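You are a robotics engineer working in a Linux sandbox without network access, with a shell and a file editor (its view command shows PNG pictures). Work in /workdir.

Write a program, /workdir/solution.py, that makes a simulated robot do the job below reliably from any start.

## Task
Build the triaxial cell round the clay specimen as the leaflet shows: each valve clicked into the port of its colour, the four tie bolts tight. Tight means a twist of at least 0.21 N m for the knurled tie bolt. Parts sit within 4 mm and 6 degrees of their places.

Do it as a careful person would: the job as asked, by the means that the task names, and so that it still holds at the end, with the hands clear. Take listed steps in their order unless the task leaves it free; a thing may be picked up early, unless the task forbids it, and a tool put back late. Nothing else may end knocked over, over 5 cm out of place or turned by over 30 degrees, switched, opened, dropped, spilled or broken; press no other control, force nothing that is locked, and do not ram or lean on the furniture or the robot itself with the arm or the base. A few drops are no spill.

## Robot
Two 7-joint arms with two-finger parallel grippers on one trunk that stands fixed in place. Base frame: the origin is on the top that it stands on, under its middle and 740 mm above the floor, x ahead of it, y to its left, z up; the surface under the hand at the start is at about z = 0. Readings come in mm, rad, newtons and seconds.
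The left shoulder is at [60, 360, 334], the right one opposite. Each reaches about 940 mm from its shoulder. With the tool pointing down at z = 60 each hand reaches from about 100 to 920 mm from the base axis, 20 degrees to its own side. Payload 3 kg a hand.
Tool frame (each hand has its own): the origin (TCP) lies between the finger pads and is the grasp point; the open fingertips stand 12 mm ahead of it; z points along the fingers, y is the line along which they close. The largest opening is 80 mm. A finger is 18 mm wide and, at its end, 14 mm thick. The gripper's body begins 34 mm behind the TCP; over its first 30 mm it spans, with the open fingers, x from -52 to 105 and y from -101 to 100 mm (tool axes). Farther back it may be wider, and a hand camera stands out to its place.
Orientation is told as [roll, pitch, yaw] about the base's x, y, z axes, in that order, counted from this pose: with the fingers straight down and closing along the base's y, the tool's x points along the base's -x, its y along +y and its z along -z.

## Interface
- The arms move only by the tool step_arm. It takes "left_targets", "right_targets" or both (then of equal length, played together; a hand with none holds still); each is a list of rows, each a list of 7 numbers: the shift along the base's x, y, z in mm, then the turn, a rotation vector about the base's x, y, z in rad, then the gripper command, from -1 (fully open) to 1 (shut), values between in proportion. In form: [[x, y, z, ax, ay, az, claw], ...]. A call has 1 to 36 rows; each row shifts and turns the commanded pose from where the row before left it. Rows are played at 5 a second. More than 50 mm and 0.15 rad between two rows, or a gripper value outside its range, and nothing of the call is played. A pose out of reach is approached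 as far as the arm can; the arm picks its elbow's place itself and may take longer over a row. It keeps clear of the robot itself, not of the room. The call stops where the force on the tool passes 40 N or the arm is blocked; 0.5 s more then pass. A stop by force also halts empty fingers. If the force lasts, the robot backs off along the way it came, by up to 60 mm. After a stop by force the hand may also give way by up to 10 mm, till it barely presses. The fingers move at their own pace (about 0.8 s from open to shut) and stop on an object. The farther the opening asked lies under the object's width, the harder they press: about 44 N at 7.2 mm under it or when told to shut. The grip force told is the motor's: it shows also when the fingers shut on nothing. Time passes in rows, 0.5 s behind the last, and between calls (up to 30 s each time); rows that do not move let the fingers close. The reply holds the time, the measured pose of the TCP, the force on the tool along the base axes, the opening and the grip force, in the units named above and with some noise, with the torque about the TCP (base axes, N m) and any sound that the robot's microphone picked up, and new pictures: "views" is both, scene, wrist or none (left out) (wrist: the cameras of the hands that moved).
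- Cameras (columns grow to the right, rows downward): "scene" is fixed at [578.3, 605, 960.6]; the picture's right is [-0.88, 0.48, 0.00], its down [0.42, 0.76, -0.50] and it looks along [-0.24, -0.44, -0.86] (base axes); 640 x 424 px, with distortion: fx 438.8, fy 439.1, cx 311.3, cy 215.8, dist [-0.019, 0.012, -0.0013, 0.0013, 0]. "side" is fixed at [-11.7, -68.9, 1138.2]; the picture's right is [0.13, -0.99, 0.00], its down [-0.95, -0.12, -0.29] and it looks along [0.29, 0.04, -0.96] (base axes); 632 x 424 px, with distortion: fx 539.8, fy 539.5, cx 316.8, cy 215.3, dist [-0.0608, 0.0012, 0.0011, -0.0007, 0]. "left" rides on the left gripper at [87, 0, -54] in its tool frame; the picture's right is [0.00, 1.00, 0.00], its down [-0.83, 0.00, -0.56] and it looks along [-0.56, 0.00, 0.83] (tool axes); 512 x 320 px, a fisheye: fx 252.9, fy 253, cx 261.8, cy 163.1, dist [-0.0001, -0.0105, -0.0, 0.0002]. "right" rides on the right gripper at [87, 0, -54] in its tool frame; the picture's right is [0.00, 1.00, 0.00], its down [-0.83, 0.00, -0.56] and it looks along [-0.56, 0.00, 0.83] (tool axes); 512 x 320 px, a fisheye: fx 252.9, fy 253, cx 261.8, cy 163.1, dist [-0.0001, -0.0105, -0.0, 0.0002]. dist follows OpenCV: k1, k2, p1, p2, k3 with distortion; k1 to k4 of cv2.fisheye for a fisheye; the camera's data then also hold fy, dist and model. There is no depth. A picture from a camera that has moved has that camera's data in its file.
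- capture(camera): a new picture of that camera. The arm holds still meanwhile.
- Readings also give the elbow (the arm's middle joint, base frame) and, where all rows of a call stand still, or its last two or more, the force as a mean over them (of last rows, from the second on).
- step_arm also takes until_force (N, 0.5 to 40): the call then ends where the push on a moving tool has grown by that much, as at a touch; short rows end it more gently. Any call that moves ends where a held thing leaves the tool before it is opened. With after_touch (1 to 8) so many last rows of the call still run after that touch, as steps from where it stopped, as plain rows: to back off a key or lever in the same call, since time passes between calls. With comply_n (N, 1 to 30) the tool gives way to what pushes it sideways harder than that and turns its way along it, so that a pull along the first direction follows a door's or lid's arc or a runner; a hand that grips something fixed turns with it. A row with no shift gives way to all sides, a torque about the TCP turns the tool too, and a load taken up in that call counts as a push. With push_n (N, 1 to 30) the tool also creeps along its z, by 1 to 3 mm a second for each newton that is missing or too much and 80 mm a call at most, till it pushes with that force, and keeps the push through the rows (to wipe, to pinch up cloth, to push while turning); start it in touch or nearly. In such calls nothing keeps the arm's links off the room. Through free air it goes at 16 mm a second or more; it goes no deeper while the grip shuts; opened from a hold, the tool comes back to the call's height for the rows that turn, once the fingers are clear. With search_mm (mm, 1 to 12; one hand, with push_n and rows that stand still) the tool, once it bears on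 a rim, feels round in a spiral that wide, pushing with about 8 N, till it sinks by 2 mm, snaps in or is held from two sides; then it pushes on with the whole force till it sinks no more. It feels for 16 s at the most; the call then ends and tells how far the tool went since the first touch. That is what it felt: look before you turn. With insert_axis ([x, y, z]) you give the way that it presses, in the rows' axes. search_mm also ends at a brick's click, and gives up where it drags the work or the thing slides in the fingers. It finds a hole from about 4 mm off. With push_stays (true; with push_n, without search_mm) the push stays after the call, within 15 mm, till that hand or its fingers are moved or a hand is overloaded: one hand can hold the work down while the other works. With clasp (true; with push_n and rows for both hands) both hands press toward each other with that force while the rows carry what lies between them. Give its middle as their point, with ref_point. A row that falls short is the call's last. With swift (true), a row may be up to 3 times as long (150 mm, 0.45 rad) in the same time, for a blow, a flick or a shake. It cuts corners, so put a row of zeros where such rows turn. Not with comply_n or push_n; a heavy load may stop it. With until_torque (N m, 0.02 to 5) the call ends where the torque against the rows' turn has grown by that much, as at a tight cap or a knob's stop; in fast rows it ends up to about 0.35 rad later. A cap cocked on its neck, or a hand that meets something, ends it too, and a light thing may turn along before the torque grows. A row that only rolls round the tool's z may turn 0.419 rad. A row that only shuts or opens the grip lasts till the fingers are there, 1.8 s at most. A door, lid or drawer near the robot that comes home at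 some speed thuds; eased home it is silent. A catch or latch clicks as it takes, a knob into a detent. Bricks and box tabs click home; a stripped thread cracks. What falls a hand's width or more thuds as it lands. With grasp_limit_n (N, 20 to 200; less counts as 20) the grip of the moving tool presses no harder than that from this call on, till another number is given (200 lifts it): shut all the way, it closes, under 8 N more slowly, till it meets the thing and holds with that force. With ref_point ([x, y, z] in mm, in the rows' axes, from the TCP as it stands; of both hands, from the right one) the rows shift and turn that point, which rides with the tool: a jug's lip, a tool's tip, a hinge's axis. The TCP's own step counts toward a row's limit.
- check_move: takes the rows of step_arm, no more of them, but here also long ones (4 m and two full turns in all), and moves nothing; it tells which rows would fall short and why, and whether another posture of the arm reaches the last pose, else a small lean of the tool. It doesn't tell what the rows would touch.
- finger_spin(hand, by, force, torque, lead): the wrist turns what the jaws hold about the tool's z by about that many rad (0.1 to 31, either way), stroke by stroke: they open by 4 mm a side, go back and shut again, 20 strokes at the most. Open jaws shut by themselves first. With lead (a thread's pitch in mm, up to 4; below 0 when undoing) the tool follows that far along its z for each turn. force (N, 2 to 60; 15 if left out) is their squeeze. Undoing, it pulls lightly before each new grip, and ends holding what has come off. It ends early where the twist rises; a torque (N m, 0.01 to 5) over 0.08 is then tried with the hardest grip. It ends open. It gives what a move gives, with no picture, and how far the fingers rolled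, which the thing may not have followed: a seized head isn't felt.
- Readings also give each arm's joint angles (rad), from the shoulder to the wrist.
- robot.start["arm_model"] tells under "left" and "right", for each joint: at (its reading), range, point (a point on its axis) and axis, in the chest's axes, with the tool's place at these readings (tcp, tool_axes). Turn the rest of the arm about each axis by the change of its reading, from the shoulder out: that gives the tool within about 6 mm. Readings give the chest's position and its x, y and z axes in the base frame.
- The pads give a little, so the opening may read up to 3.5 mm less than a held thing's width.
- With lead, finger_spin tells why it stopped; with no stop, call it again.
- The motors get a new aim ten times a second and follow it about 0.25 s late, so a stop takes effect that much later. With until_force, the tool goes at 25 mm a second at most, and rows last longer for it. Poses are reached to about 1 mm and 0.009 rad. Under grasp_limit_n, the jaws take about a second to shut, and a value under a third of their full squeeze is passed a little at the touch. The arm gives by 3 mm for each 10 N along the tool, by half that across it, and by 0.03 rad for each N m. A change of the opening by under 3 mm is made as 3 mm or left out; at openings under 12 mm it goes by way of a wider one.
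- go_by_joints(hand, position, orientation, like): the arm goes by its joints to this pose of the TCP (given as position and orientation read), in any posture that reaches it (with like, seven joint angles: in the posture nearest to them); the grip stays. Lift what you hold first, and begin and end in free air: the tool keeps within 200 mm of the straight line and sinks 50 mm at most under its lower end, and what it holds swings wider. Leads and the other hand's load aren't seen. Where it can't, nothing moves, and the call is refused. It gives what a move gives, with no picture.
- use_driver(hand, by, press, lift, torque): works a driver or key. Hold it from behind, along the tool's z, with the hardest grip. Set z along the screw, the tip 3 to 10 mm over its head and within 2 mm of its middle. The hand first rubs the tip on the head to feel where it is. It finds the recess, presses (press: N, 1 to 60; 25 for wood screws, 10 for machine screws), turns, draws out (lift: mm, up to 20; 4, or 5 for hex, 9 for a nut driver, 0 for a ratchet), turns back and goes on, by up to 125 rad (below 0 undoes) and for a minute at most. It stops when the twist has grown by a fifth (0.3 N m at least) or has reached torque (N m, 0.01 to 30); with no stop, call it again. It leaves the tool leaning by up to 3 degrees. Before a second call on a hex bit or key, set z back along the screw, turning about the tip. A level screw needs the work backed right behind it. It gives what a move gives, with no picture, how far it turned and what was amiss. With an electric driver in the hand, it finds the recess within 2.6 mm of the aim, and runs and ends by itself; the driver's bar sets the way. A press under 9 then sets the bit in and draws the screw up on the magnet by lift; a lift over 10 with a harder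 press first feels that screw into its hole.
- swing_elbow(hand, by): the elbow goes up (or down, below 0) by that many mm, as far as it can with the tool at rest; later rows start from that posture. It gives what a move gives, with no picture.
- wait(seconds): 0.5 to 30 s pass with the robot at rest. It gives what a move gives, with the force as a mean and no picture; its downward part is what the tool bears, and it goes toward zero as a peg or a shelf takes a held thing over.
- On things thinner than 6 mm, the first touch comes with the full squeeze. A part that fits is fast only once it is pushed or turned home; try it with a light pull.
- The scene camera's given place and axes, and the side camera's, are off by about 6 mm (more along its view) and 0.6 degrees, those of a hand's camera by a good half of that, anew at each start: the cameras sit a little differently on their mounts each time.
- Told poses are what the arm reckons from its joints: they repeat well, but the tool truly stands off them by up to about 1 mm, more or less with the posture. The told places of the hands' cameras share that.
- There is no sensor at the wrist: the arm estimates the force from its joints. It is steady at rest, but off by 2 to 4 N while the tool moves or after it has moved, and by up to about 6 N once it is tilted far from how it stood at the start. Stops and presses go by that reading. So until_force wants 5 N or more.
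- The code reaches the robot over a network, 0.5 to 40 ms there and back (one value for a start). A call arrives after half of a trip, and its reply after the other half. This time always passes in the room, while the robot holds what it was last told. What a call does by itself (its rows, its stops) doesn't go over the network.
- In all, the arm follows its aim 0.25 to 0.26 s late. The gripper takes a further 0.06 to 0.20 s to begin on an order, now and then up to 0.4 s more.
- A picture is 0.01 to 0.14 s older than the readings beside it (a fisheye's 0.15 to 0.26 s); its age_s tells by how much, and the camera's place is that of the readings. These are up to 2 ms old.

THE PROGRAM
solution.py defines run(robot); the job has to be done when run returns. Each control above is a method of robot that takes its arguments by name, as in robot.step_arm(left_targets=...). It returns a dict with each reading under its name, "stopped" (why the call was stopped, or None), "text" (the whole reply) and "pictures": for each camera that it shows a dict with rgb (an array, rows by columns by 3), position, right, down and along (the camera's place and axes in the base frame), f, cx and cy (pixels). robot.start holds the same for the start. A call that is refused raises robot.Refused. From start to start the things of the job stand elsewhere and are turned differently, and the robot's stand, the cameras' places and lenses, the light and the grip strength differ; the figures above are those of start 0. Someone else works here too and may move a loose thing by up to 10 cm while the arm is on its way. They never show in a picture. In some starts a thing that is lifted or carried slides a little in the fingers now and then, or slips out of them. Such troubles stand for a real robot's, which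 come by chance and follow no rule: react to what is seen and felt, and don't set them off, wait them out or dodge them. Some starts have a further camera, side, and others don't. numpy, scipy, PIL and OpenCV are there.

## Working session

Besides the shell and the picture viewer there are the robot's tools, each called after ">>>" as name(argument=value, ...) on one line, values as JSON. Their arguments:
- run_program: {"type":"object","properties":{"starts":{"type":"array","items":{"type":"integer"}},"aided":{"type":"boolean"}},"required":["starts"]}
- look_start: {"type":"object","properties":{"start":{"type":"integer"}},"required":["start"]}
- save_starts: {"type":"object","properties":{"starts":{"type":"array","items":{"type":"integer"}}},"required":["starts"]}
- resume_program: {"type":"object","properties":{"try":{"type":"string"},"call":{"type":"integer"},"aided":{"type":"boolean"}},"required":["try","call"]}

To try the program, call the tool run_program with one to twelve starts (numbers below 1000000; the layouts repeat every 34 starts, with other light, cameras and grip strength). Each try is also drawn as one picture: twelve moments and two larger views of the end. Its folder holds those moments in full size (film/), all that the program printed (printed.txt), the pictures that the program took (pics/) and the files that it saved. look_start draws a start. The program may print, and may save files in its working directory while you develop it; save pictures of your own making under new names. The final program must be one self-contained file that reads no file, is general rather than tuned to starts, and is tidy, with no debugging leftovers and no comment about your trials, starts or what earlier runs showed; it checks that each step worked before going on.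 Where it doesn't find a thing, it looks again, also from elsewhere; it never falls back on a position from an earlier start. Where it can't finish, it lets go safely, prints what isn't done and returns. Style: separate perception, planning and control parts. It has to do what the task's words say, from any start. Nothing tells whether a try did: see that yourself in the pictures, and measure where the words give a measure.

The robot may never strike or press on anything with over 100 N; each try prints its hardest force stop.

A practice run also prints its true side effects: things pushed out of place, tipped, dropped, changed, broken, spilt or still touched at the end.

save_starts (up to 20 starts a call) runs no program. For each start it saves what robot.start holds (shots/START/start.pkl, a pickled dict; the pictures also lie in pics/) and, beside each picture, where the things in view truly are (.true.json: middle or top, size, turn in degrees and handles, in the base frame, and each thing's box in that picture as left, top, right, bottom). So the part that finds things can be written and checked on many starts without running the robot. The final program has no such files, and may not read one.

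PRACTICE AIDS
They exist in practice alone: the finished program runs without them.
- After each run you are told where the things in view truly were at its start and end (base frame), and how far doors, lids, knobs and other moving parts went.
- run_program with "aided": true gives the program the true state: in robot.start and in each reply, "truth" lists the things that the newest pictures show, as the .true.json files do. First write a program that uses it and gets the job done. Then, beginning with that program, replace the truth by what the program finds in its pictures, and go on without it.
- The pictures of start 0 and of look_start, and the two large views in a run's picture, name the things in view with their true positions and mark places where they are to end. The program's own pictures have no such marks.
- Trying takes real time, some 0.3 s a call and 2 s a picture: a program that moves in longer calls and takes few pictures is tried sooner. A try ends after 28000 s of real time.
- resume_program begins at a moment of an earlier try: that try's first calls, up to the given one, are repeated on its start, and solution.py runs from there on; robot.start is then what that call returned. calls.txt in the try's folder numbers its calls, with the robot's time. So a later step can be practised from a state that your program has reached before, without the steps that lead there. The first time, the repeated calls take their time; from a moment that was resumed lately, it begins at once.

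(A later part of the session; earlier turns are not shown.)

```bash
cd /workdir; cat src/j_job.py
```

```text
# ============================================================================
# The job
# ============================================================================

WayOut = namedtuple("WayOut", "point direction")
Errand = namedtuple("Errand", [*Plan._fields, "parked"])


class Workshop:
    """The robot's moves, looks and grasps, of which the steps of the job are made."""

    def __init__(self, robot):
        self.rig = Rig(robot)
        self.things, self.arms = self.rig.things, list(self.rig.arms.values())
        self.able = self.arms
        self.fitted = []
        self.lost = {}

    # ---- getting about ----

    def plans(self, arm, options, without=(), opening=None, load=True, other_q=None):
        """The options that the arm can follow, best first."""
        room = self.rig.room(arm, without, other_q)
        steps = 1 if all(o.way[0] is o.way[-1] for o in options) else 4
        return best_ways(room, arm.hand, options, arm.carried(opening, load), arm.q, steps)

    def best_plan(self, arms, options, without, opening=None):
        """The best plan that any of the arms can follow, with the other arm parked; or None.

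        The jaws are as wide as each option's note says, unless an opening is given.
        """
        plans = []
        for arm, width in itertools.product(arms, sorted({opening or option.note.opening for option in options})):
            group = [option for option in options if opening or option.note.opening == width]
            other = self.rig.other(arm)
            parked = parking_posture(other.chain, other.q, group[0].way[0].p)
            plans += [(plan, parked) for plan in self.plans(arm, group, without, width, False, parked)[:1]]
        return min((Errand(*plan, parked) for plan, parked in plans), key=lambda plan: plan.cost, default=None)

    @contextmanager
    def shunning(self, arm, posture):
        """A posture in which the arm fails is shunned from then on."""
        try:
            yield
        except Trouble:
            if arm.holds or not arm.load:
                arm.shunned.append(posture)
            raise

    def travel(self, arm, posture):
        with self.shunning(arm, posture):
            self.rig.travel(arm, posture)

    def go(self, arm, options, tries=3):
        """Takes the arm to the best of the options that it gets to."""
        plans = self.plans(arm, options)
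        if not plans:
            raise Trouble(f"the {arm.hand} hand has no room")
        try:
            self.travel(arm, plans[0].entry)
        except Trouble:
            if tries == 1:
                raise
            self.go(arm, options, tries - 1)

    def enter(self, plan):
        """Clears the other arm away, and brings the plan's arm to its entry."""
        arm = self.rig.arms[plan.hand]
        self.park(self.rig.other(arm), plan.parked)
        if not arm.load:
            arm.set_opening(plan.option.note.opening)
        self.travel(arm, plan.entry)
        return arm

    def park(self, arm, posture=PARKING[0]):
        if arm.distance_from(posture) > 20:
            self.rig.travel(arm, posture)

    def approach(self, arm, tool, direction=EZ, short=0.0, guarded=0.0):
        """Lines up with a pose and goes straight in, to that much short of it; the guarded end goes by feel."""
        start = tool.shifted(direction * dot(arm.pose.p - tool.p, direction))
        if norm(arm.pose.twist_to(start) * vec(1, 1, 1, 100, 100, 100)) > 2:
            arm.glide(start, 60)
        arm.way_out = WayOut(start.p, direction)
        if dot(arm.pose.p - tool.p, direction) > short + guarded + 3:
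            arm.glide(tool.shifted((short + guarded) * direction), 70)
        if guarded:
            arm.settle(tool.shifted((short + guarded) * direction))
            arm.glide(tool.shifted(short * direction), 25, until_force=9)
        arm.settle(tool.shifted(short * direction))

    def lower(self, arm, tool, force=6.0, beyond=0.0, speed=8.0, along=0.0):
        """Lowers the load gently to a tool pose, or a little beyond; returns by how much it stayed short."""
        arm.feel(arm.way_to(tool, along) - beyond * EZ, force, speed)
        self.check_grip(arm)
        return arm.pose.p[2] - tool.p[2]

    def leave(self, arm):
        """Takes the hand back out the way it came in."""
        if arm.way_out:
            point, direction = arm.way_out
            arm.glide(arm.pose.shifted(direction * dot(point - arm.pose.p, direction)), 80)
            arm.way_out = None

    # ---- looking ----

    def survey(self, yaw=0.0):
        """Pictures of the whole table, taken from above everything on it."""
        views = []
        self.things["unseen"] = Pose()
        try:
            for arm in self.arms:
                self.park(self.rig.other(arm))
                arm.set_opening(arm.OPEN)
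                side, own = arm.chain.side, []
                for x, y in SURVEY_POINTS[::side]:
                    self.go(arm, viewing_options(arm.eye, vec(x, side * y, 0), 430, side * yaw, 0.3 + abs(yaw)))
                    own.append(self.rig.look(arm))
                arm.eye.white = np.median([view.table_colour() for view in own], axis=0)
                views += own
        finally:
            del self.things["unseen"]
        return views

    def calibrate(self, arm):
        """Turns the hand round above the base, at two heights, to learn how its camera sits."""
        self.park(self.rig.other(arm))
        base, views = self.things["base"], []
        for height, yaws in ((260, (-3, -1, 1, 3)), (130, (3.4, 1.2, -1.2, -3.4))):
            for yaw in yaws:
                for plan in self.plans(arm, hovering_options(base([0, -24, 0]), height, yaw * np.pi / 4))[:1]:
                    self.travel(arm, plan.entry)
                    views.append(self.of(self.rig.look(arm), "base"))
        fit = calibrate(views, base)
        if fit is None or fit.quality < 0.7:
            raise Trouble(f"the {arm.hand} camera's pictures of the base do not agree")
        self.things["base"] = fit.pose
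        return fit

    def get_bearings(self):
        """Finds all things on the table, and learns how the two cameras sit."""
        views = self.survey()
        stock = take_stock(views)
        if len(stock) <= len(STOCK):
            views += self.survey(np.pi / 2)
            stock = take_stock(views)
        if not {"base", "leaflet", "bolt rack"} <= set(stock):
            raise Trouble("the base, the leaflet or the bolt rack is not seen")
        self.things.update(stock)
        for arm in self.arms[::-1]:
            self.calibrate(arm)
        self.things.update(take_stock(views), base=self.things["base"])

    def of(self, view, name):
        """The view as far as nothing else hides that part in it."""
        loads = {arm.load: arm.pose * arm.held for arm in self.arms if arm.load}
        return view.behind(solids_of({**self.things, **loads}, [name]))

    @property
    def landmark(self):
        """The part by which the cell is found: the base, until the plate hides it."""
        return "plate" if "plate" in self.fitted else "base"

    def note(self, name, pose):
        """Notes where a part is; the rest of the cell goes along with its landmark."""
        if name == self.landmark == "plate":
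            pose = Pose.flat(pose.p, self.things[name].yaw + wrap(pose.yaw - self.things[name].yaw, np.pi / 2))
        if name == self.landmark:
            moved = pose * self.things[name].inverse()
            self.things.update({part: moved * self.things[part] for part in ["base"] + self.fitted if part in self.things})
        self.things[name] = pose
        self.lost.pop(name, None)

    def locate(self, view, name):
        """Finds a resting part in a close view, at its known place or not far from it."""
        view, known = self.of(view, name), self.things[name]
        fit = measure_around([view], name, known)
        pose = fit.pose
        if fit.quality < look_of(name).least - 0.05:
            pose = find([view], name, self.things, [(resting_as(name, known), known.p, 130)])
        if pose is None:
            self.lost[name] = known
            raise Trouble(f"the {name} is not where it was")
        self.note(name, pose)
        return self.things[name]

    def view_from(self, point, distance, yaw):
        """A picture of a point, taken by the nearest free hand."""
        arm = min((arm for arm in self.arms if not arm.load), key=lambda arm: norm(arm.chain.shoulder - point))
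        self.park(self.rig.other(arm))
        arm.set_opening(arm.OPEN)
        self.go(arm, viewing_options(arm.eye, point, distance, yaw, 1.0))
        return self.rig.look(arm)

    def lookouts(self, name):
        """Yields pictures in which to search for a part, with the trials for that: near by first, then all over."""
        last = self.lost.get(name)
        as_it_was = [(resting_as(name, last), last.p, 130)] if last else []

        def trials(centre, reach):
            return as_it_was + (hiding_places(name, self.things, centre, reach) if name != self.landmark else [])

        if last:
            yield [self.view_from(last.p - 50 * heading(yaw), 310, yaw) for yaw in (0, 2.1, -2.1)], trials(last.p, 190)
        for yaw in (0.0, np.pi / 2) if not any(arm.load for arm in self.arms) else ():
            yield self.survey(yaw), trials(TABLE_MIDDLE, TABLE_REACH)

    def examine(self, name, pose):
        """Looks closely at a part that may have tumbled; returns how it truly lies, or None if it is not there."""
        if kind_of(name) not in (*LOW_GRIPS, *STUBBY):
            return pose
        middle, size = middle_of(name, pose), TURNED[kind_of(name)][-1][2]
        self.things[name] = pose
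        try:
            views = [self.of(self.view_from(middle, 165 + size / 3, yaw), name) for yaw in (1.0, 3.1, -1.0)]
        finally:
            del self.things[name]
        pose = find(views, name, self.things, hiding_places(name, self.things, middle, 20 + size / 2))
        return right_way_up(views, name, pose) if pose and name in STUBBY and abs(pose.axis[2]) > 0.8 else pose

    def seek(self, name):
        """Searches for a part that has gone astray."""
        if name != self.landmark:
            self.things.pop(name, None)
        ruled_out = []
        for views, trials in self.lookouts(name):
            views = [self.of(view, name) for view in views]
            for _ in range(3):
                guess = find(views, name, self.things, trials, ruled_out)
                if guess is None:
                    break
                pose = self.examine(name, guess)
                if pose:
                    return self.note(name, pose)
                ruled_out.append(guess.p)
        raise Trouble(f"the {name} is not to be found")

    # ---- grasping and letting go ----

    def check_grip(self, arm):
        if not arm.holds:
            raise Trouble(f"the {arm.load} has left the hand")

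    def check_load(self, arm, view):
        """Makes sure that the hand still holds its load, and sees how it lies there now."""
        self.check_grip(arm)
        fit = measure_held(view, arm.load, arm.held)
        if fit.quality > 0.3:
            arm.held = fit.pose

    def grasp(self, arm, name, pose, grip):
        tool = arm.pose
        arm.set_opening(0, grip.force)
        width = arm.opening
        if abs(width - grip.width) > 3 if grip.width else width < 5:
            arm.set_opening(grip.opening)
            raise Trouble(f"the jaws shut to {width:.0f} mm on the {name}")
        arm.load, arm.grip, arm.held = name, grip._replace(width=width), closed_on(tool, pose, grip)

    def let_go(self, arm):
        """Opens the jaws; returns where that leaves the load."""
        pose = arm.pose * arm.held
        arm.set_opening(arm.grip.release)
        arm.load = None
        return pose

    def reach_for(self, name, options_for, arms):
        """Brings a hand above a part by the best of options_for(name, pose), and takes a close look.

        Returns the arm, and the plan with its way corrected by that look.
        """
        for _ in range(4):
            planned = self.things[name]
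            plan = self.best_plan(arms, options_for(name, planned), [name])
            if plan is None:
                raise Trouble(f"no hand has room at the {name}")
            arm, spot = self.enter(plan), plan.option.note.height * EZ
            pose = self.locate(self.rig.look(arm), name)
            twist = vec(pose(spot) - planned(spot), rotvec_of(turn_onto(planned.axis, pose.axis)))
            if norm(twist[:3]) < 4 and norm(twist[3:]) < 0.15:
                return arm, plan._replace(option=plan.option._replace(way=[tool.nudged(twist) for tool in plan.option.way]))
        raise Trouble(f"the {name} does not keep its place")

    def pick(self, name, options_for, arms):
        arm, plan = self.reach_for(name, options_for, arms)
        with self.shunning(arm, plan.inner):
            self.approach(arm, plan.option.way[0], guarded=26)
            self.grasp(arm, name, self.things[name], plan.option.note)
        del self.things[name]
        self.leave(arm)
        self.check_grip(arm)

    def shoves(self, name, pose):
        return shoves(self.rig.room(self.arms[0], [name]), name, pose)

    def shove(self, name):
        """Pushes a part along the table with one finger."""
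        arm, plan = self.reach_for(name, self.shoves, self.arms)
        _, end, start, _ = plan.option.way
        with self.shunning(arm, plan.inner):
            self.approach(arm, start, guarded=26)
            self.things[name] = self.lost[name] = self.things[name].shifted(0.8 * (end.p - start.p))
            arm.glide(end, 25, until_force=12)
        self.leave(arm)
        self.seek(name)

    def pickers(self, name, pose):
        """The arms that are to pick a part up, so that it ends in a hand that is able to fit it."""
        if pose.axis[2] > 0.8:
            return self.able
        return self.arms if kind_of(name) in STUBBY else [self.rig.other(arm) for arm in self.able]

    def cost_of(self, name, pose, options_for=grasps, arms=None):
        plan = self.best_plan(arms or self.pickers(name, pose), options_for(name, pose), [name])
        return plan.cost if plan else np.inf

    def get_at(self, name):
        """Picks a part up as it is wanted; in a tight corner it makes do with any grasp, or else with a shove."""
        if name not in self.things:
            self.seek(name)
        pose = self.things[name]
        direct, pinched, shoved = self.cost_of(name, pose), np.inf, np.inf
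        if direct > 7:
            pinched = self.cost_of(name, pose, pinches, self.arms) + 2
            shoved = self.cost_of(name, pose, self.shoves, self.arms) + 6
        if direct <= min(pinched, shoved):
            self.pick(name, grasps, self.pickers(name, pose))
        elif pinched <= shoved:
            self.pick(name, pinches, self.arms)
        else:
            self.shove(name)

    def laying_plan(self, arm):
        """A plan for putting the load down on an open stretch of table, where it is easy to grasp again."""
        name, room = arm.load, self.rig.room(arm, other_q=PARKING[0])
        best, least = None, np.inf
        for spot in open_spots(room, arm.pose.p):
            plan = self.best_plan([arm], laying_options(room, spot, name, arm.held), [], arm.grip.release)
            cost = plan.cost + min(self.cost_of(name, settled(name, plan.option.way[0] * arm.held)), 50) if plan else np.inf
            if cost < least:
                best, least = plan, cost
            if least < 8:
                break
        if best is None:
            raise Trouble(f"there is no room to put the {name} down")
        return best

    def set_aside(self, arm):
        name, plan = arm.load, self.laying_plan(arm)
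        self.enter(plan)
        self.approach(arm, plan.option.way[0], short=20)
        self.lower(arm, plan.option.way[0], speed=15)
        pose = self.let_go(arm)
        self.things[name] = settled(name, pose)
        self.leave(arm)
        if angle_between(pose.axis, self.things[name].axis) > 0.25:
            self.lost[name] = self.things[name]
            self.seek(name)

    def hand_over(self, giver):
        """Passes a part that is held low to the other hand, which takes its top."""
        taker, name = self.rig.other(giver), giver.load
        grip = GRIPS[kind_of(name)]
        self.check_load(giver, self.rig.look(giver))
        for _ in range(3):
            held = giver.held
            grip = grip._replace(height=max(grip.height, giver.grip.height + 24, held.inverse().p[2] + 24))
            for offer in self.plans(giver, offering_options(held, grip.height, giver.chain.side)):
                tool = offer.option.way[0]
                takes = self.plans(taker, taking_options(tool, tool * held, grip), [name], grip.opening, other_q=offer.inner)
                if takes:
                    break
            else:
                self.set_aside(giver)
                raise Trouble(f"the hands have no room to pass the {name}")
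            self.travel(giver, offer.inner)
            self.check_load(giver, self.rig.look(giver))
            if angle_between(held.axis, giver.held.axis) < 0.12:
                break
        taker.set_opening(grip.opening)
        self.travel(taker, takes[0].entry)
        view = self.rig.look(taker)
        self.check_grip(giver)
        pose = measure([view], name, giver.pose * giver.held, vec(1.5, 1.5, 1.5, 0.01, 0.01, 0.01), reach=6).pose
        take = min((o.way[0] for o in taking_options(giver.pose, pose, grip)), key=lambda t: norm(taker.pose.twist_to(t)[3:]))
        self.approach(taker, take, -take.axis, guarded=18)
        self.grasp(taker, name, pose, grip)
        self.let_go(giver)
        giver.way_out = WayOut(backed_off(giver.pose).p, -giver.pose.axis)
        self.leave(giver)
        self.leave(taker)

    def take(self, name):
        """Gets a part, by its top, into a hand that is able to fit it; returns that arm."""
        for _ in range(12):
            arm = next((arm for arm in self.arms if arm.load == name), None)
            if arm is None:
                self.get_at(name)
            elif arm.grip.use == "fit" and arm in self.able and arm.held.axis[2] < -0.7:
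                return arm
            elif arm.grip.use == "pass" and self.rig.other(arm) in self.able:
                self.hand_over(arm)
            else:
                self.set_aside(arm)
        raise Trouble(f"the {name} does not come into a hand as it should")

    def recover(self):
        """Brings the hands back into free air after a trouble, and looks for what has gone astray."""
        for arm in sorted(self.arms, key=lambda arm: arm.way_out is None):
            arm.rest()
            if arm.load and not arm.holds:
                self.lost[arm.load], arm.load = settled(arm.load, arm.pose * arm.held), None
            if not arm.load and arm.asked_opening == 0:
                arm.set_opening(arm.grip.release)
            self.leave(arm)
        for name in list(self.lost):
            self.seek(name)
```

```bash
cd /workdir; cat src/g_moves.py
```

```text
# ============================================================================
# Planning: where a hand may go to look, to grasp and to put down
# ============================================================================

YAWS = np.radians(np.arange(-180, 180, 15))
FINE_YAWS = np.radians(np.arange(-180, 180, 10))
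SURVEY_POINTS = [(470, 60), (130, 110), (250, 260), (480, 290), (480, 540), (230, 550)]
# Postures in which an arm points away from the table, with its broad shoulder turned either way.
PARKING = np.array([[-0.5, -0.48, -0.5, 2.24, -0.23, 1.33, 0.1], [-1.9, -0.35, 0.0, 2.1, 0.0, 1.35, 0.0]])
# How far a hand can tilt either way with its fingertips on the table.
LOW_TILTS = (-0.45, 0.8)


def standing(cost, pose):
    return Option(cost, [pose, pose], None)


def parking_posture(chain, now, point):
    """The posture that leaves the other hand most room above a point; of two that leave enough, the nearer."""
    links = chain.spheres(PARKING, np.zeros((0, 4)))[:, chain.link_of == 0]
    room = np.minimum(norm((links - point)[..., :2]).min(-1), 175)
    return PARKING[np.argmax(room - norm(PARKING - now))]


def viewing_options(eye, point, distance, yaw=0.0, insist=0.3):
    """Tool poses that aim the hand's camera at a point, best of all from straight above."""
    options = []
    for turned, tilt, farther in itertools.product(YAWS[::2], (0.6, 0.45, 0.3), (0, 50, 120)):
        sight = Pose.tool(point, yaw + turned, tilt).R @ eye.mount([0, 0, distance + farther])
        cost = 3 * (0.6 - tilt) + insist * abs(turned) + farther / 200
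        options.append(standing(cost, Pose.tool(point - sight, yaw + turned, tilt)))
    return options


def hovering_options(point, height, yaw):
    """Upright tool poses straight above a point, near that height and yaw."""
    return [standing(4 * abs(turned) + higher / 30, Pose.tool(vec(point[:2], height + higher), yaw + turned))
            for turned in (0, 0.3, -0.3, 0.6, -0.6) for higher in (0, 30, 60, 100, 150)]


# height and offset place the TCP on the part; width is what the jaws then read.
# A grip serves to "fit" the part, to "pass" it to the other hand, or only to "shift" it on the table.
Grip = namedtuple("Grip", "height offset opening force width release lean use", defaults=[0.0, "fit"])
GRIPS = {
    "valve": Grip(45, 0, 32, 200, 19, 28, 0.0),
    "ring": Grip(13, 43, 22, 30, 6.8, 16, 0.15),
    "stone": Grip(13, 0, 52, 30, 36.5, 46, 0.0),
    "specimen": Grip(62, 0, 52, 20, 37.8, 48, 0.75),
    "cap": Grip(16, 0, 52, 30, 37.2, 48, 0.3),
    "chamber": Grip(134, 43, 22, 200, 7, 16, 0.3),
    "plate": Grip(35, 0, 48, 200, 32, 44, 0.3),
    "bolt": Grip(184, 0, 42, 200, 27.5, 38, 0.3),
    "piston": Grip(106, 0, 28, 200, 12, 22, 0.3),
    "anvil": Grip(16, 0, 40, 30, 25.6, 36, 0.45),
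}
# A long part that lies or stands on its head is held low, so that the other hand can take its top.
LOW_GRIPS = {
    "valve": Grip(19, 0, 28, 200, 15, 28, use="pass"),
    "specimen": Grip(32, 0, 52, 20, 37.8, 48, use="pass"),
    "bolt": Grip(125, 0, 22, 200, 7.5, 20, use="pass"),
    "piston": Grip(58, 0, 26, 200, 11.5, 24, use="pass"),
}
# How far from its low grip a lying rod may also be taken.
ROD_SHIFTS = {"bolt": (0, 25, -25, -50, -75), "piston": (0, 18, -18, -33)}
HOVER = 60.0
FINGERTIP = 12.0


def from_above(cost, tool, lift=HOVER, note=None):
    return Option(cost, [tool, tool.shifted(lift * EZ)], note)


def tip_depth(tool):
    """How far below the TCP the fingertips' lowest corner is."""
    return FINGERTIP * abs(tool.axis[2]) + 9 * abs(tool.R[2, 0])


def off_the_table(tool, level=0.0):
    """The pose drawn back along the fingers until their tips clear the table, or another level."""
    return tool.shifted(max(level + tip_depth(tool) + 1.5 - tool.p[2], 0) * tool.axis / tool.axis[2])


def grasps(name, pose):
    """The ways to grasp a part, whether it stands, lies or stands on its head."""
    kind, upness = kind_of(name), pose.axis[2]
    if upness > 0.8:
        return upright_grasps(pose, GRIPS[kind])
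    if kind in STUBBY:
        return tipping_grasps(kind, pose)
    if kind not in LOW_GRIPS:
        return []
    if upness < -0.8:
        return upright_grasps(pose, LOW_GRIPS[kind]._replace(height=LOW_GRIPS[kind].height - 4))
    return lying_grasps(kind, pose, bearing(pose.axis), LOW_GRIPS[kind])


def lying_grasps(kind, pose, yaw, low_grip):
    options = []
    for shift, askew, tilt in itertools.product(ROD_SHIFTS.get(kind, (0,)), (0, 0.2, -0.2), (0, 0.15, -0.15, 0.3, -0.3)):
        grip = low_grip._replace(height=low_grip.height + shift)
        tool = off_the_table(Pose.tool(pose(grip.height * EZ) + 5 * EZ, yaw + askew, tilt))
        options.append(from_above(abs(shift) / 20 + 5 * abs(askew) + 10 * abs(tilt), tool, note=grip))
    return options


def righting_tilt(held):
    """The tilt in which a hand on the table holds its load most nearly upright."""
    return np.clip(np.arctan2(held.axis[0], -held.axis[2]), *LOW_TILTS)


def tipping_grasps(kind, pose):
    """Grasps of a short part, best of all those from which it can be turned farthest towards upright."""
    grip = GRIPS[kind]._replace(height=TURNED[kind][0][2] / 2, use="shift")
    level = lowest_point(solids_of({kind: pose}))
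    yaws = YAWS if pose.axis[2] < -0.8 else bearing(pose.axis) + vec(0, np.pi)
    options = []
    for yaw, tilt in itertools.product(yaws, np.linspace(*LOW_TILTS, 8)):
        tool = off_the_table(backed_off(Pose.tool(middle_of(kind, pose), yaw, tilt), 4), level)
        gain = abs(righting_tilt(tool.inverse() * pose) - tilt)
        options.append(from_above(8 * (np.ptp(LOW_TILTS) - gain), tool, note=grip))
    return options


def upright_grasps(pose, grip):
    tilts = np.arange(-5, 6) * 0.15
    lean = turn_onto(EZ, pose.axis * np.sign(pose.axis[2]))
    options = []
    for yaw, tilt, offset in itertools.product(YAWS, tilts[np.abs(tilts) < grip.lean + 0.01], sorted({grip.offset, -grip.offset})):
        R = lean @ Pose.tool(pose.p, yaw, tilt).R
        tool = off_the_table(Pose(pose(grip.height * EZ) + offset * R[:, 1], R))
        options.append(from_above(8 * abs(tilt), tool, HOVER + 15, grip))
    return options


def footprint(name, pose):
    """Points round a turned part as it is seen from above."""
    sections = TURNED[kind_of(name)]
    if abs(pose.axis[2]) > 0.8:
        return pose.p + circle(max(sections)[0], 0, 48)
    rim = [np.linspace([0, -r, z], [0, r, z], 21) for r, *ends in sections for z in ends]
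    rim += [np.linspace([0, s * r, a], [0, s * r, b], 21) for r, a, b in sections for s in (1, -1)]
    return np.vstack(rim) @ [np.zeros(3), np.cross(EZ, pose.axis), pose.axis] + pose.p


def middle_of(name, pose):
    return pose(TURNED[kind_of(name)][-1][2] / 2 * EZ)


def pinches(name, pose):
    """Any grasps of a part that will do for taking it out of a tight corner."""
    kind, options = kind_of(name), grasps(name, pose)
    if kind == "valve" and abs(pose.axis[2]) < 0.8:
        options += lying_pinches(name, pose)
    elif kind in LOW_GRIPS and abs(pose.axis[2]) < 0.8:
        options += lying_grasps(kind, pose, bearing(-pose.axis), LOW_GRIPS[kind]._replace(use="shift"))
    elif kind in ("stone", "specimen", *STUBBY) and pose.axis[2] > 0.8:
        touched = pose((TURNED[kind][0][2] - (12 if kind == "specimen" else 3.5)) * EZ)
        for yaw, tilt in itertools.product(YAWS, (-0.3, -0.45, -0.6, -0.75, 0.7, 0.85, 1.0)):
            tool = off_the_table(backed_off(Pose.tool(touched, yaw, tilt), 6))
            options.append(from_above(6 * abs(tilt), tool, HOVER, GRIPS[kind]._replace(use="shift")))
    return options


def lying_pinches(name, pose):
    """Grasps from side to side or from end to end, wherever the pads find faces that lie opposite each other."""
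    rim, centre = footprint(name, pose), middle_of(name, pose)
    options = []
    for askew in FINE_YAWS:
        yaw = bearing(pose.axis) + askew
        ahead, aside = heading(yaw), heading(yaw + np.pi / 2)
        x, y = (rim - centre) @ ahead, (rim - centre) @ aside
        for middle in np.arange(x.min() + 2, x.max(), 2.0):
            pad, swept = np.abs(x - middle) < 8, np.abs(x - middle) < 11
            low, high = y[swept].min(), y[swept].max()
            first, second = x[pad & (y < y[pad].min() + 0.6)], x[pad & (y > y[pad].max() - 0.6)]
            skew = max(first.min() - second.max(), second.min() - first.max(), 0) / np.ptp(y[pad])
            if (skew < 0.35 and np.ptp(y[pad]) > 40) or (abs(wrap(askew, np.pi)) < 0.55 and np.ptp(y[pad]) > 14):
                point = centre + middle * ahead + (low + high) / 2 * aside
                opening = 6 * np.ceil((high - low + 5) / 6)
                grip = Grip(dot(point - pose.p, pose.axis), 0, opening, 30, None, opening + 3, use="shift")
                cost = 5 * abs(wrap(askew, np.pi / 2)) + abs(middle - 2.5 * np.cos(askew)) / 8
                options += [from_above(cost + 6 * abs(tilt), off_the_table(Pose.tool(point, yaw, tilt)), HOVER, grip)
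                            for tilt in (0, 0.3, -0.3, -0.47, 0.7, 0.85)]
    return options


def tightness(room, spots, radius):
    """How hard it would be to grasp a low part of that radius at each of some spots on the table."""
    tilts = (0.0, *LOW_TILTS)
    carried = np.vstack([room.chain.hand, finger_spheres(2 * radius + 12)])
    R = np.array([Pose.tool(EZ, yaw, tilt).R for yaw in YAWS[::2] for tilt in tilts])
    cost = np.minimum(crowding(ease(room.tool_gaps(spots[:, None] + 16 * EZ, R, carried), carried[:, 3])), 20)
    return np.sort(cost + 6 * np.abs(np.tile(tilts, len(R) // 3)))[:, :6].mean(1)


def finger_placings(name, pose, opening):
    """Tool poses in which a face of one finger stands beside a low part, each with its cost and the way it faces."""
    centre = middle_of(name, pose) * [1, 1, 0]
    rim = footprint(name, pose) - centre
    for facing, side, tilt in itertools.product(range(len(FINE_YAWS)), (1, -1), np.arange(-4, 7) * 0.14):
        way, along = heading(FINE_YAWS[facing] + vec(0, np.pi / 2))
        x, y = rim @ along, rim @ way
        tool = backed_off(Pose.tool(centre, bearing(side * along), tilt), 8)
        for off, face, height in itertools.product(np.ptp(x) * vec(0, 0.25, -0.25), (opening / 2, -opening / 2 - 14),
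                                                   (7, 13 if kind_of(name) == "valve" else 19)):
            shift = off * along + (y[np.abs(x - off) < 13].min() - 3 + face) * way + height * EZ
            yield abs(off) / 5 + 3 * abs(tilt) + height / 12, facing, off_the_table(tool.shifted(shift))


def shoves(room, name, pose, count=1200):
    """Ways to push a low part along the table with one finger of the open hand, to where there is more room."""
    if kind_of(name) not in ("valve", *STUBBY) or pose.p[2] > 25:
        return []
    grip, distances = Grip(0, 0, 80, 0, None, 80), vec(30, 50, 75)
    carried = np.vstack([room.chain.hand, finger_spheres(grip.opening)])
    shifts = (heading(FINE_YAWS)[:, None] * distances[:, None]).reshape(-1, 3)
    ends = middle_of(name, pose) * [1, 1, 0] + shifts
    free = np.minimum.accumulate(room.gaps(ends + 12 * EZ, 14, room.solids + room.own).reshape(-1, 3), 1).ravel() > 0
    outcome = np.where(free, tightness(room, ends, 12) + norm(shifts) / 60, np.inf)
    placings = list(finger_placings(name, pose, grip.opening))
    p, R = map(np.array, zip(*((tool.p, tool.R) for *_, tool in placings)))
    crowded = crowding(ease(room.tool_gaps(p, R, carried), carried[:, 3]))
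    options = []
    for k in np.argsort(crowded + [cost for cost, *_ in placings])[:min(count, np.isfinite(crowded).sum())]:
        cost, facing, start = placings[k]
        skews = angle_between(shifts, heading(FINE_YAWS[facing]))
        tried = np.flatnonzero(skews < 0.4)
        costs = cost + outcome[tried] + 3 * skews[tried]
        costs[ease(room.tool_gaps(start.p + shifts[tried], start.R, carried), carried[:, 3]) < 3] = np.inf
        if np.isfinite(costs.min()):
            end = start.shifted(shifts[tried[costs.argmin()]])
            options.append(Option(costs.min(), [end.shifted(HOVER * EZ), end, start, start.shifted(HOVER * EZ)], grip))
    return options


def lowest_point(solids):
    return min(s.pose.p[2] - np.abs(s.pose.R[2]) @ s.half - s.rounding * norm(s.pose.R[2, :2]) for s in solids)


def open_spots(room, near, count=10):
    """Points on the table with room round them for a part and a hand, the most open and nearest first."""
    spots = grid(np.arange(120, 501, 20), np.arange(-440, 441, 20), 0)
    gaps = room.tool_gaps(spots, np.eye(3), np.array([[0, 0, 10, 10], [0, 0, 70, 45], [0, 0, 150, 80.0]]))
    cost = np.maximum(vec(50, 25, 40) - gaps, 0).sum(-1) / 8 + norm((spots - near)[:, :2]) / 120
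    for _ in range(count):
        spot = spots[cost.argmin()]
        cost[norm(spots - spot) < 70] = np.inf
        yield spot


def laying_options(room, spot, name, held):
    """Ways to put a held part down on a spot of the table: upright, if it can stand and the hand can turn it so."""
    stands = kind_of(name) not in LOW_GRIPS or kind_of(name) == "specimen" and held.axis[2] < -0.7
    load, options = load_spheres(name, held), []
    for yaw in YAWS:
        tool = Pose.tool(spot, yaw, righting_tilt(held) if stands else 0.0)
        solids = solids_of({name: tool * held})
        lift = max(0.5 - lowest_point(solids), tip_depth(tool) + 1.5)
        tool = tool.shifted(vec((spot - solids[0].pose.p)[:2], lift))
        clear = room.tool_gaps(tool.p, tool.R, load).min()
        if clear > 8:
            options.append(from_above(max(35 - clear, 0) / 5, tool))
    return options


def closed_on(tool, pose, grip):
    """Where a part lies in the tool frame once the jaws have shut on it and squared it."""
    held = tool.inverse() * pose
    point = held(grip.height * EZ)
    squared = turn_onto(held.axis, EY * np.sign(held.axis[1]) if abs(held.axis[1]) > 0.7 else unit(held.axis * [1, 0, 1]))
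    point[1] = np.sign(point[1]) * grip.offset
    return Pose(point - squared @ held.axis * grip.height, squared @ held.R)


def aligned(tool, held, point, axis=EZ, square_to=None):
    """The pose near that tool pose which sets a held part on a point and along an axis.

    With square_to, its sides also come parallel to that yaw.
    """
    R = turn_onto(tool.R @ held.axis, axis) @ tool.R
    if square_to is not None:
        R = turn(EZ * wrap(square_to - bearing(R @ held.R[:, 0]), np.pi / 2)) @ R
    return Pose(point - R @ held.p, R)


def screwed(tool, angle):
    """The poses that an upright tool goes through as it turns clockwise by an angle, the last one first."""
    return [tool.nudged(vec(0, 0, 0, 0, 0, -share * angle)) for share in ((1, 2 / 3, 1 / 3, 0) if angle else (0,))]


def setting_options(held, point, lift, square_to=None, twist=0.0):
    """Ways to set a held part on a point from above, and to turn it there by twist."""
    tools = [aligned(Pose.tool(point, yaw), held, point, EZ, square_to) for yaw in (YAWS if square_to is None else YAWS[::6])]
    return [Option(0, screwed(tool, twist) + [tool.shifted(lift * EZ)], None) for tool in tools]


def backed_off(tool, by=HOVER):
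    return tool.shifted(-by * tool.axis)


def offering_options(held, height, side):
    """Ways for a hand on that side to hold a part out, top first, to the other hand."""
    options = []
    best_slope = np.clip(0.8 - 0.5 * np.arctan2(held.axis[2], -held.axis[0]), 0, 0.9)
    for x, y, z, yaw, slope in itertools.product((330, 250, 410), (0, -80, 80), (300, 380, 460), (0, 0.5, -0.5), (0, -0.3)):
        tool = Pose.tool([x, y, z], yaw - side * np.pi / 2, -best_slope - slope)
        axis = tool.R @ -EX
        tool = aligned(tool, held, tool.p - height * axis, axis)
        cost = abs(x - 330) / 150 + abs(y) / 150 + (z - 300) / 60 + abs(yaw) + abs(slope)
        options.append(Option(cost, [tool, backed_off(tool)], None))
    return options


def taking_options(giver, part, grip):
    """Grasps, from its top, of a part that another tool holds low."""
    closing = unit(giver.R[:, 1] - part.axis * dot(giver.R[:, 1], part.axis))
    options = []
    for y, tilt in itertools.product((closing, -closing), (0, 0.2, -0.2, 0.4, -0.4)):
        tool = Pose(part(grip.height * EZ), turn(tilt * y) @ np.array([np.cross(y, -part.axis), y, -part.axis]).T)
        options.append(Option(3 - 3 * dot(tool.R[:, 0], giver.axis) + 15 * abs(tilt), [tool, backed_off(tool)], grip))
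    return options


def axes_at(tool, held):
    """Directions across the jaws, along their closing and up the load, as rows."""
    up = tool.R @ held.axis
    return np.array([np.cross(tool.R[:, 1], up), tool.R[:, 1], up])


def swung(pose, pivot, point, by):
    """The pose turned about a pivot, so that a point which rides with it is shifted by that much."""
    R = turn_onto(point - pivot, point + by - pivot)
    return Pose(pivot + R @ (pose.p - pivot), R @ pose.R)


def likeliest_spot(misses, spread, catch=1.0):
    """Where to try next for a hole that lies within spread (x, y) of nought and was missed at those spots."""
    spots = grid(*np.outer(spread, np.linspace(-4, 4, 33)), 0)[:, :2]
    belief = np.exp(-norm(spots / spread) ** 1.5)
    for miss in misses:
        belief *= 0.03 + ramp(norm(spots - miss), 0.6 * catch, 1.4 * catch)
    return spots[(ramp(cdist(spots, spots), 1.4 * catch, 0.6 * catch) @ belief).argmax()]


Stroke = namedtuple("Stroke", "angle opening")


def winding_options(head, angles):
    """Ways to come down on a bolt's head and to turn it by strokes."""
    options = []
    for yaw, angle in itertools.product(YAWS[::2], angles):
        way = screwed(Pose.tool(head, yaw), angle) + [Pose.tool(head + 45 * EZ, yaw)]
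        options.append(Option(1.5 * (max(angles) - angle), way, Stroke(angle, GRIPS["bolt"].release)))
    return options
```

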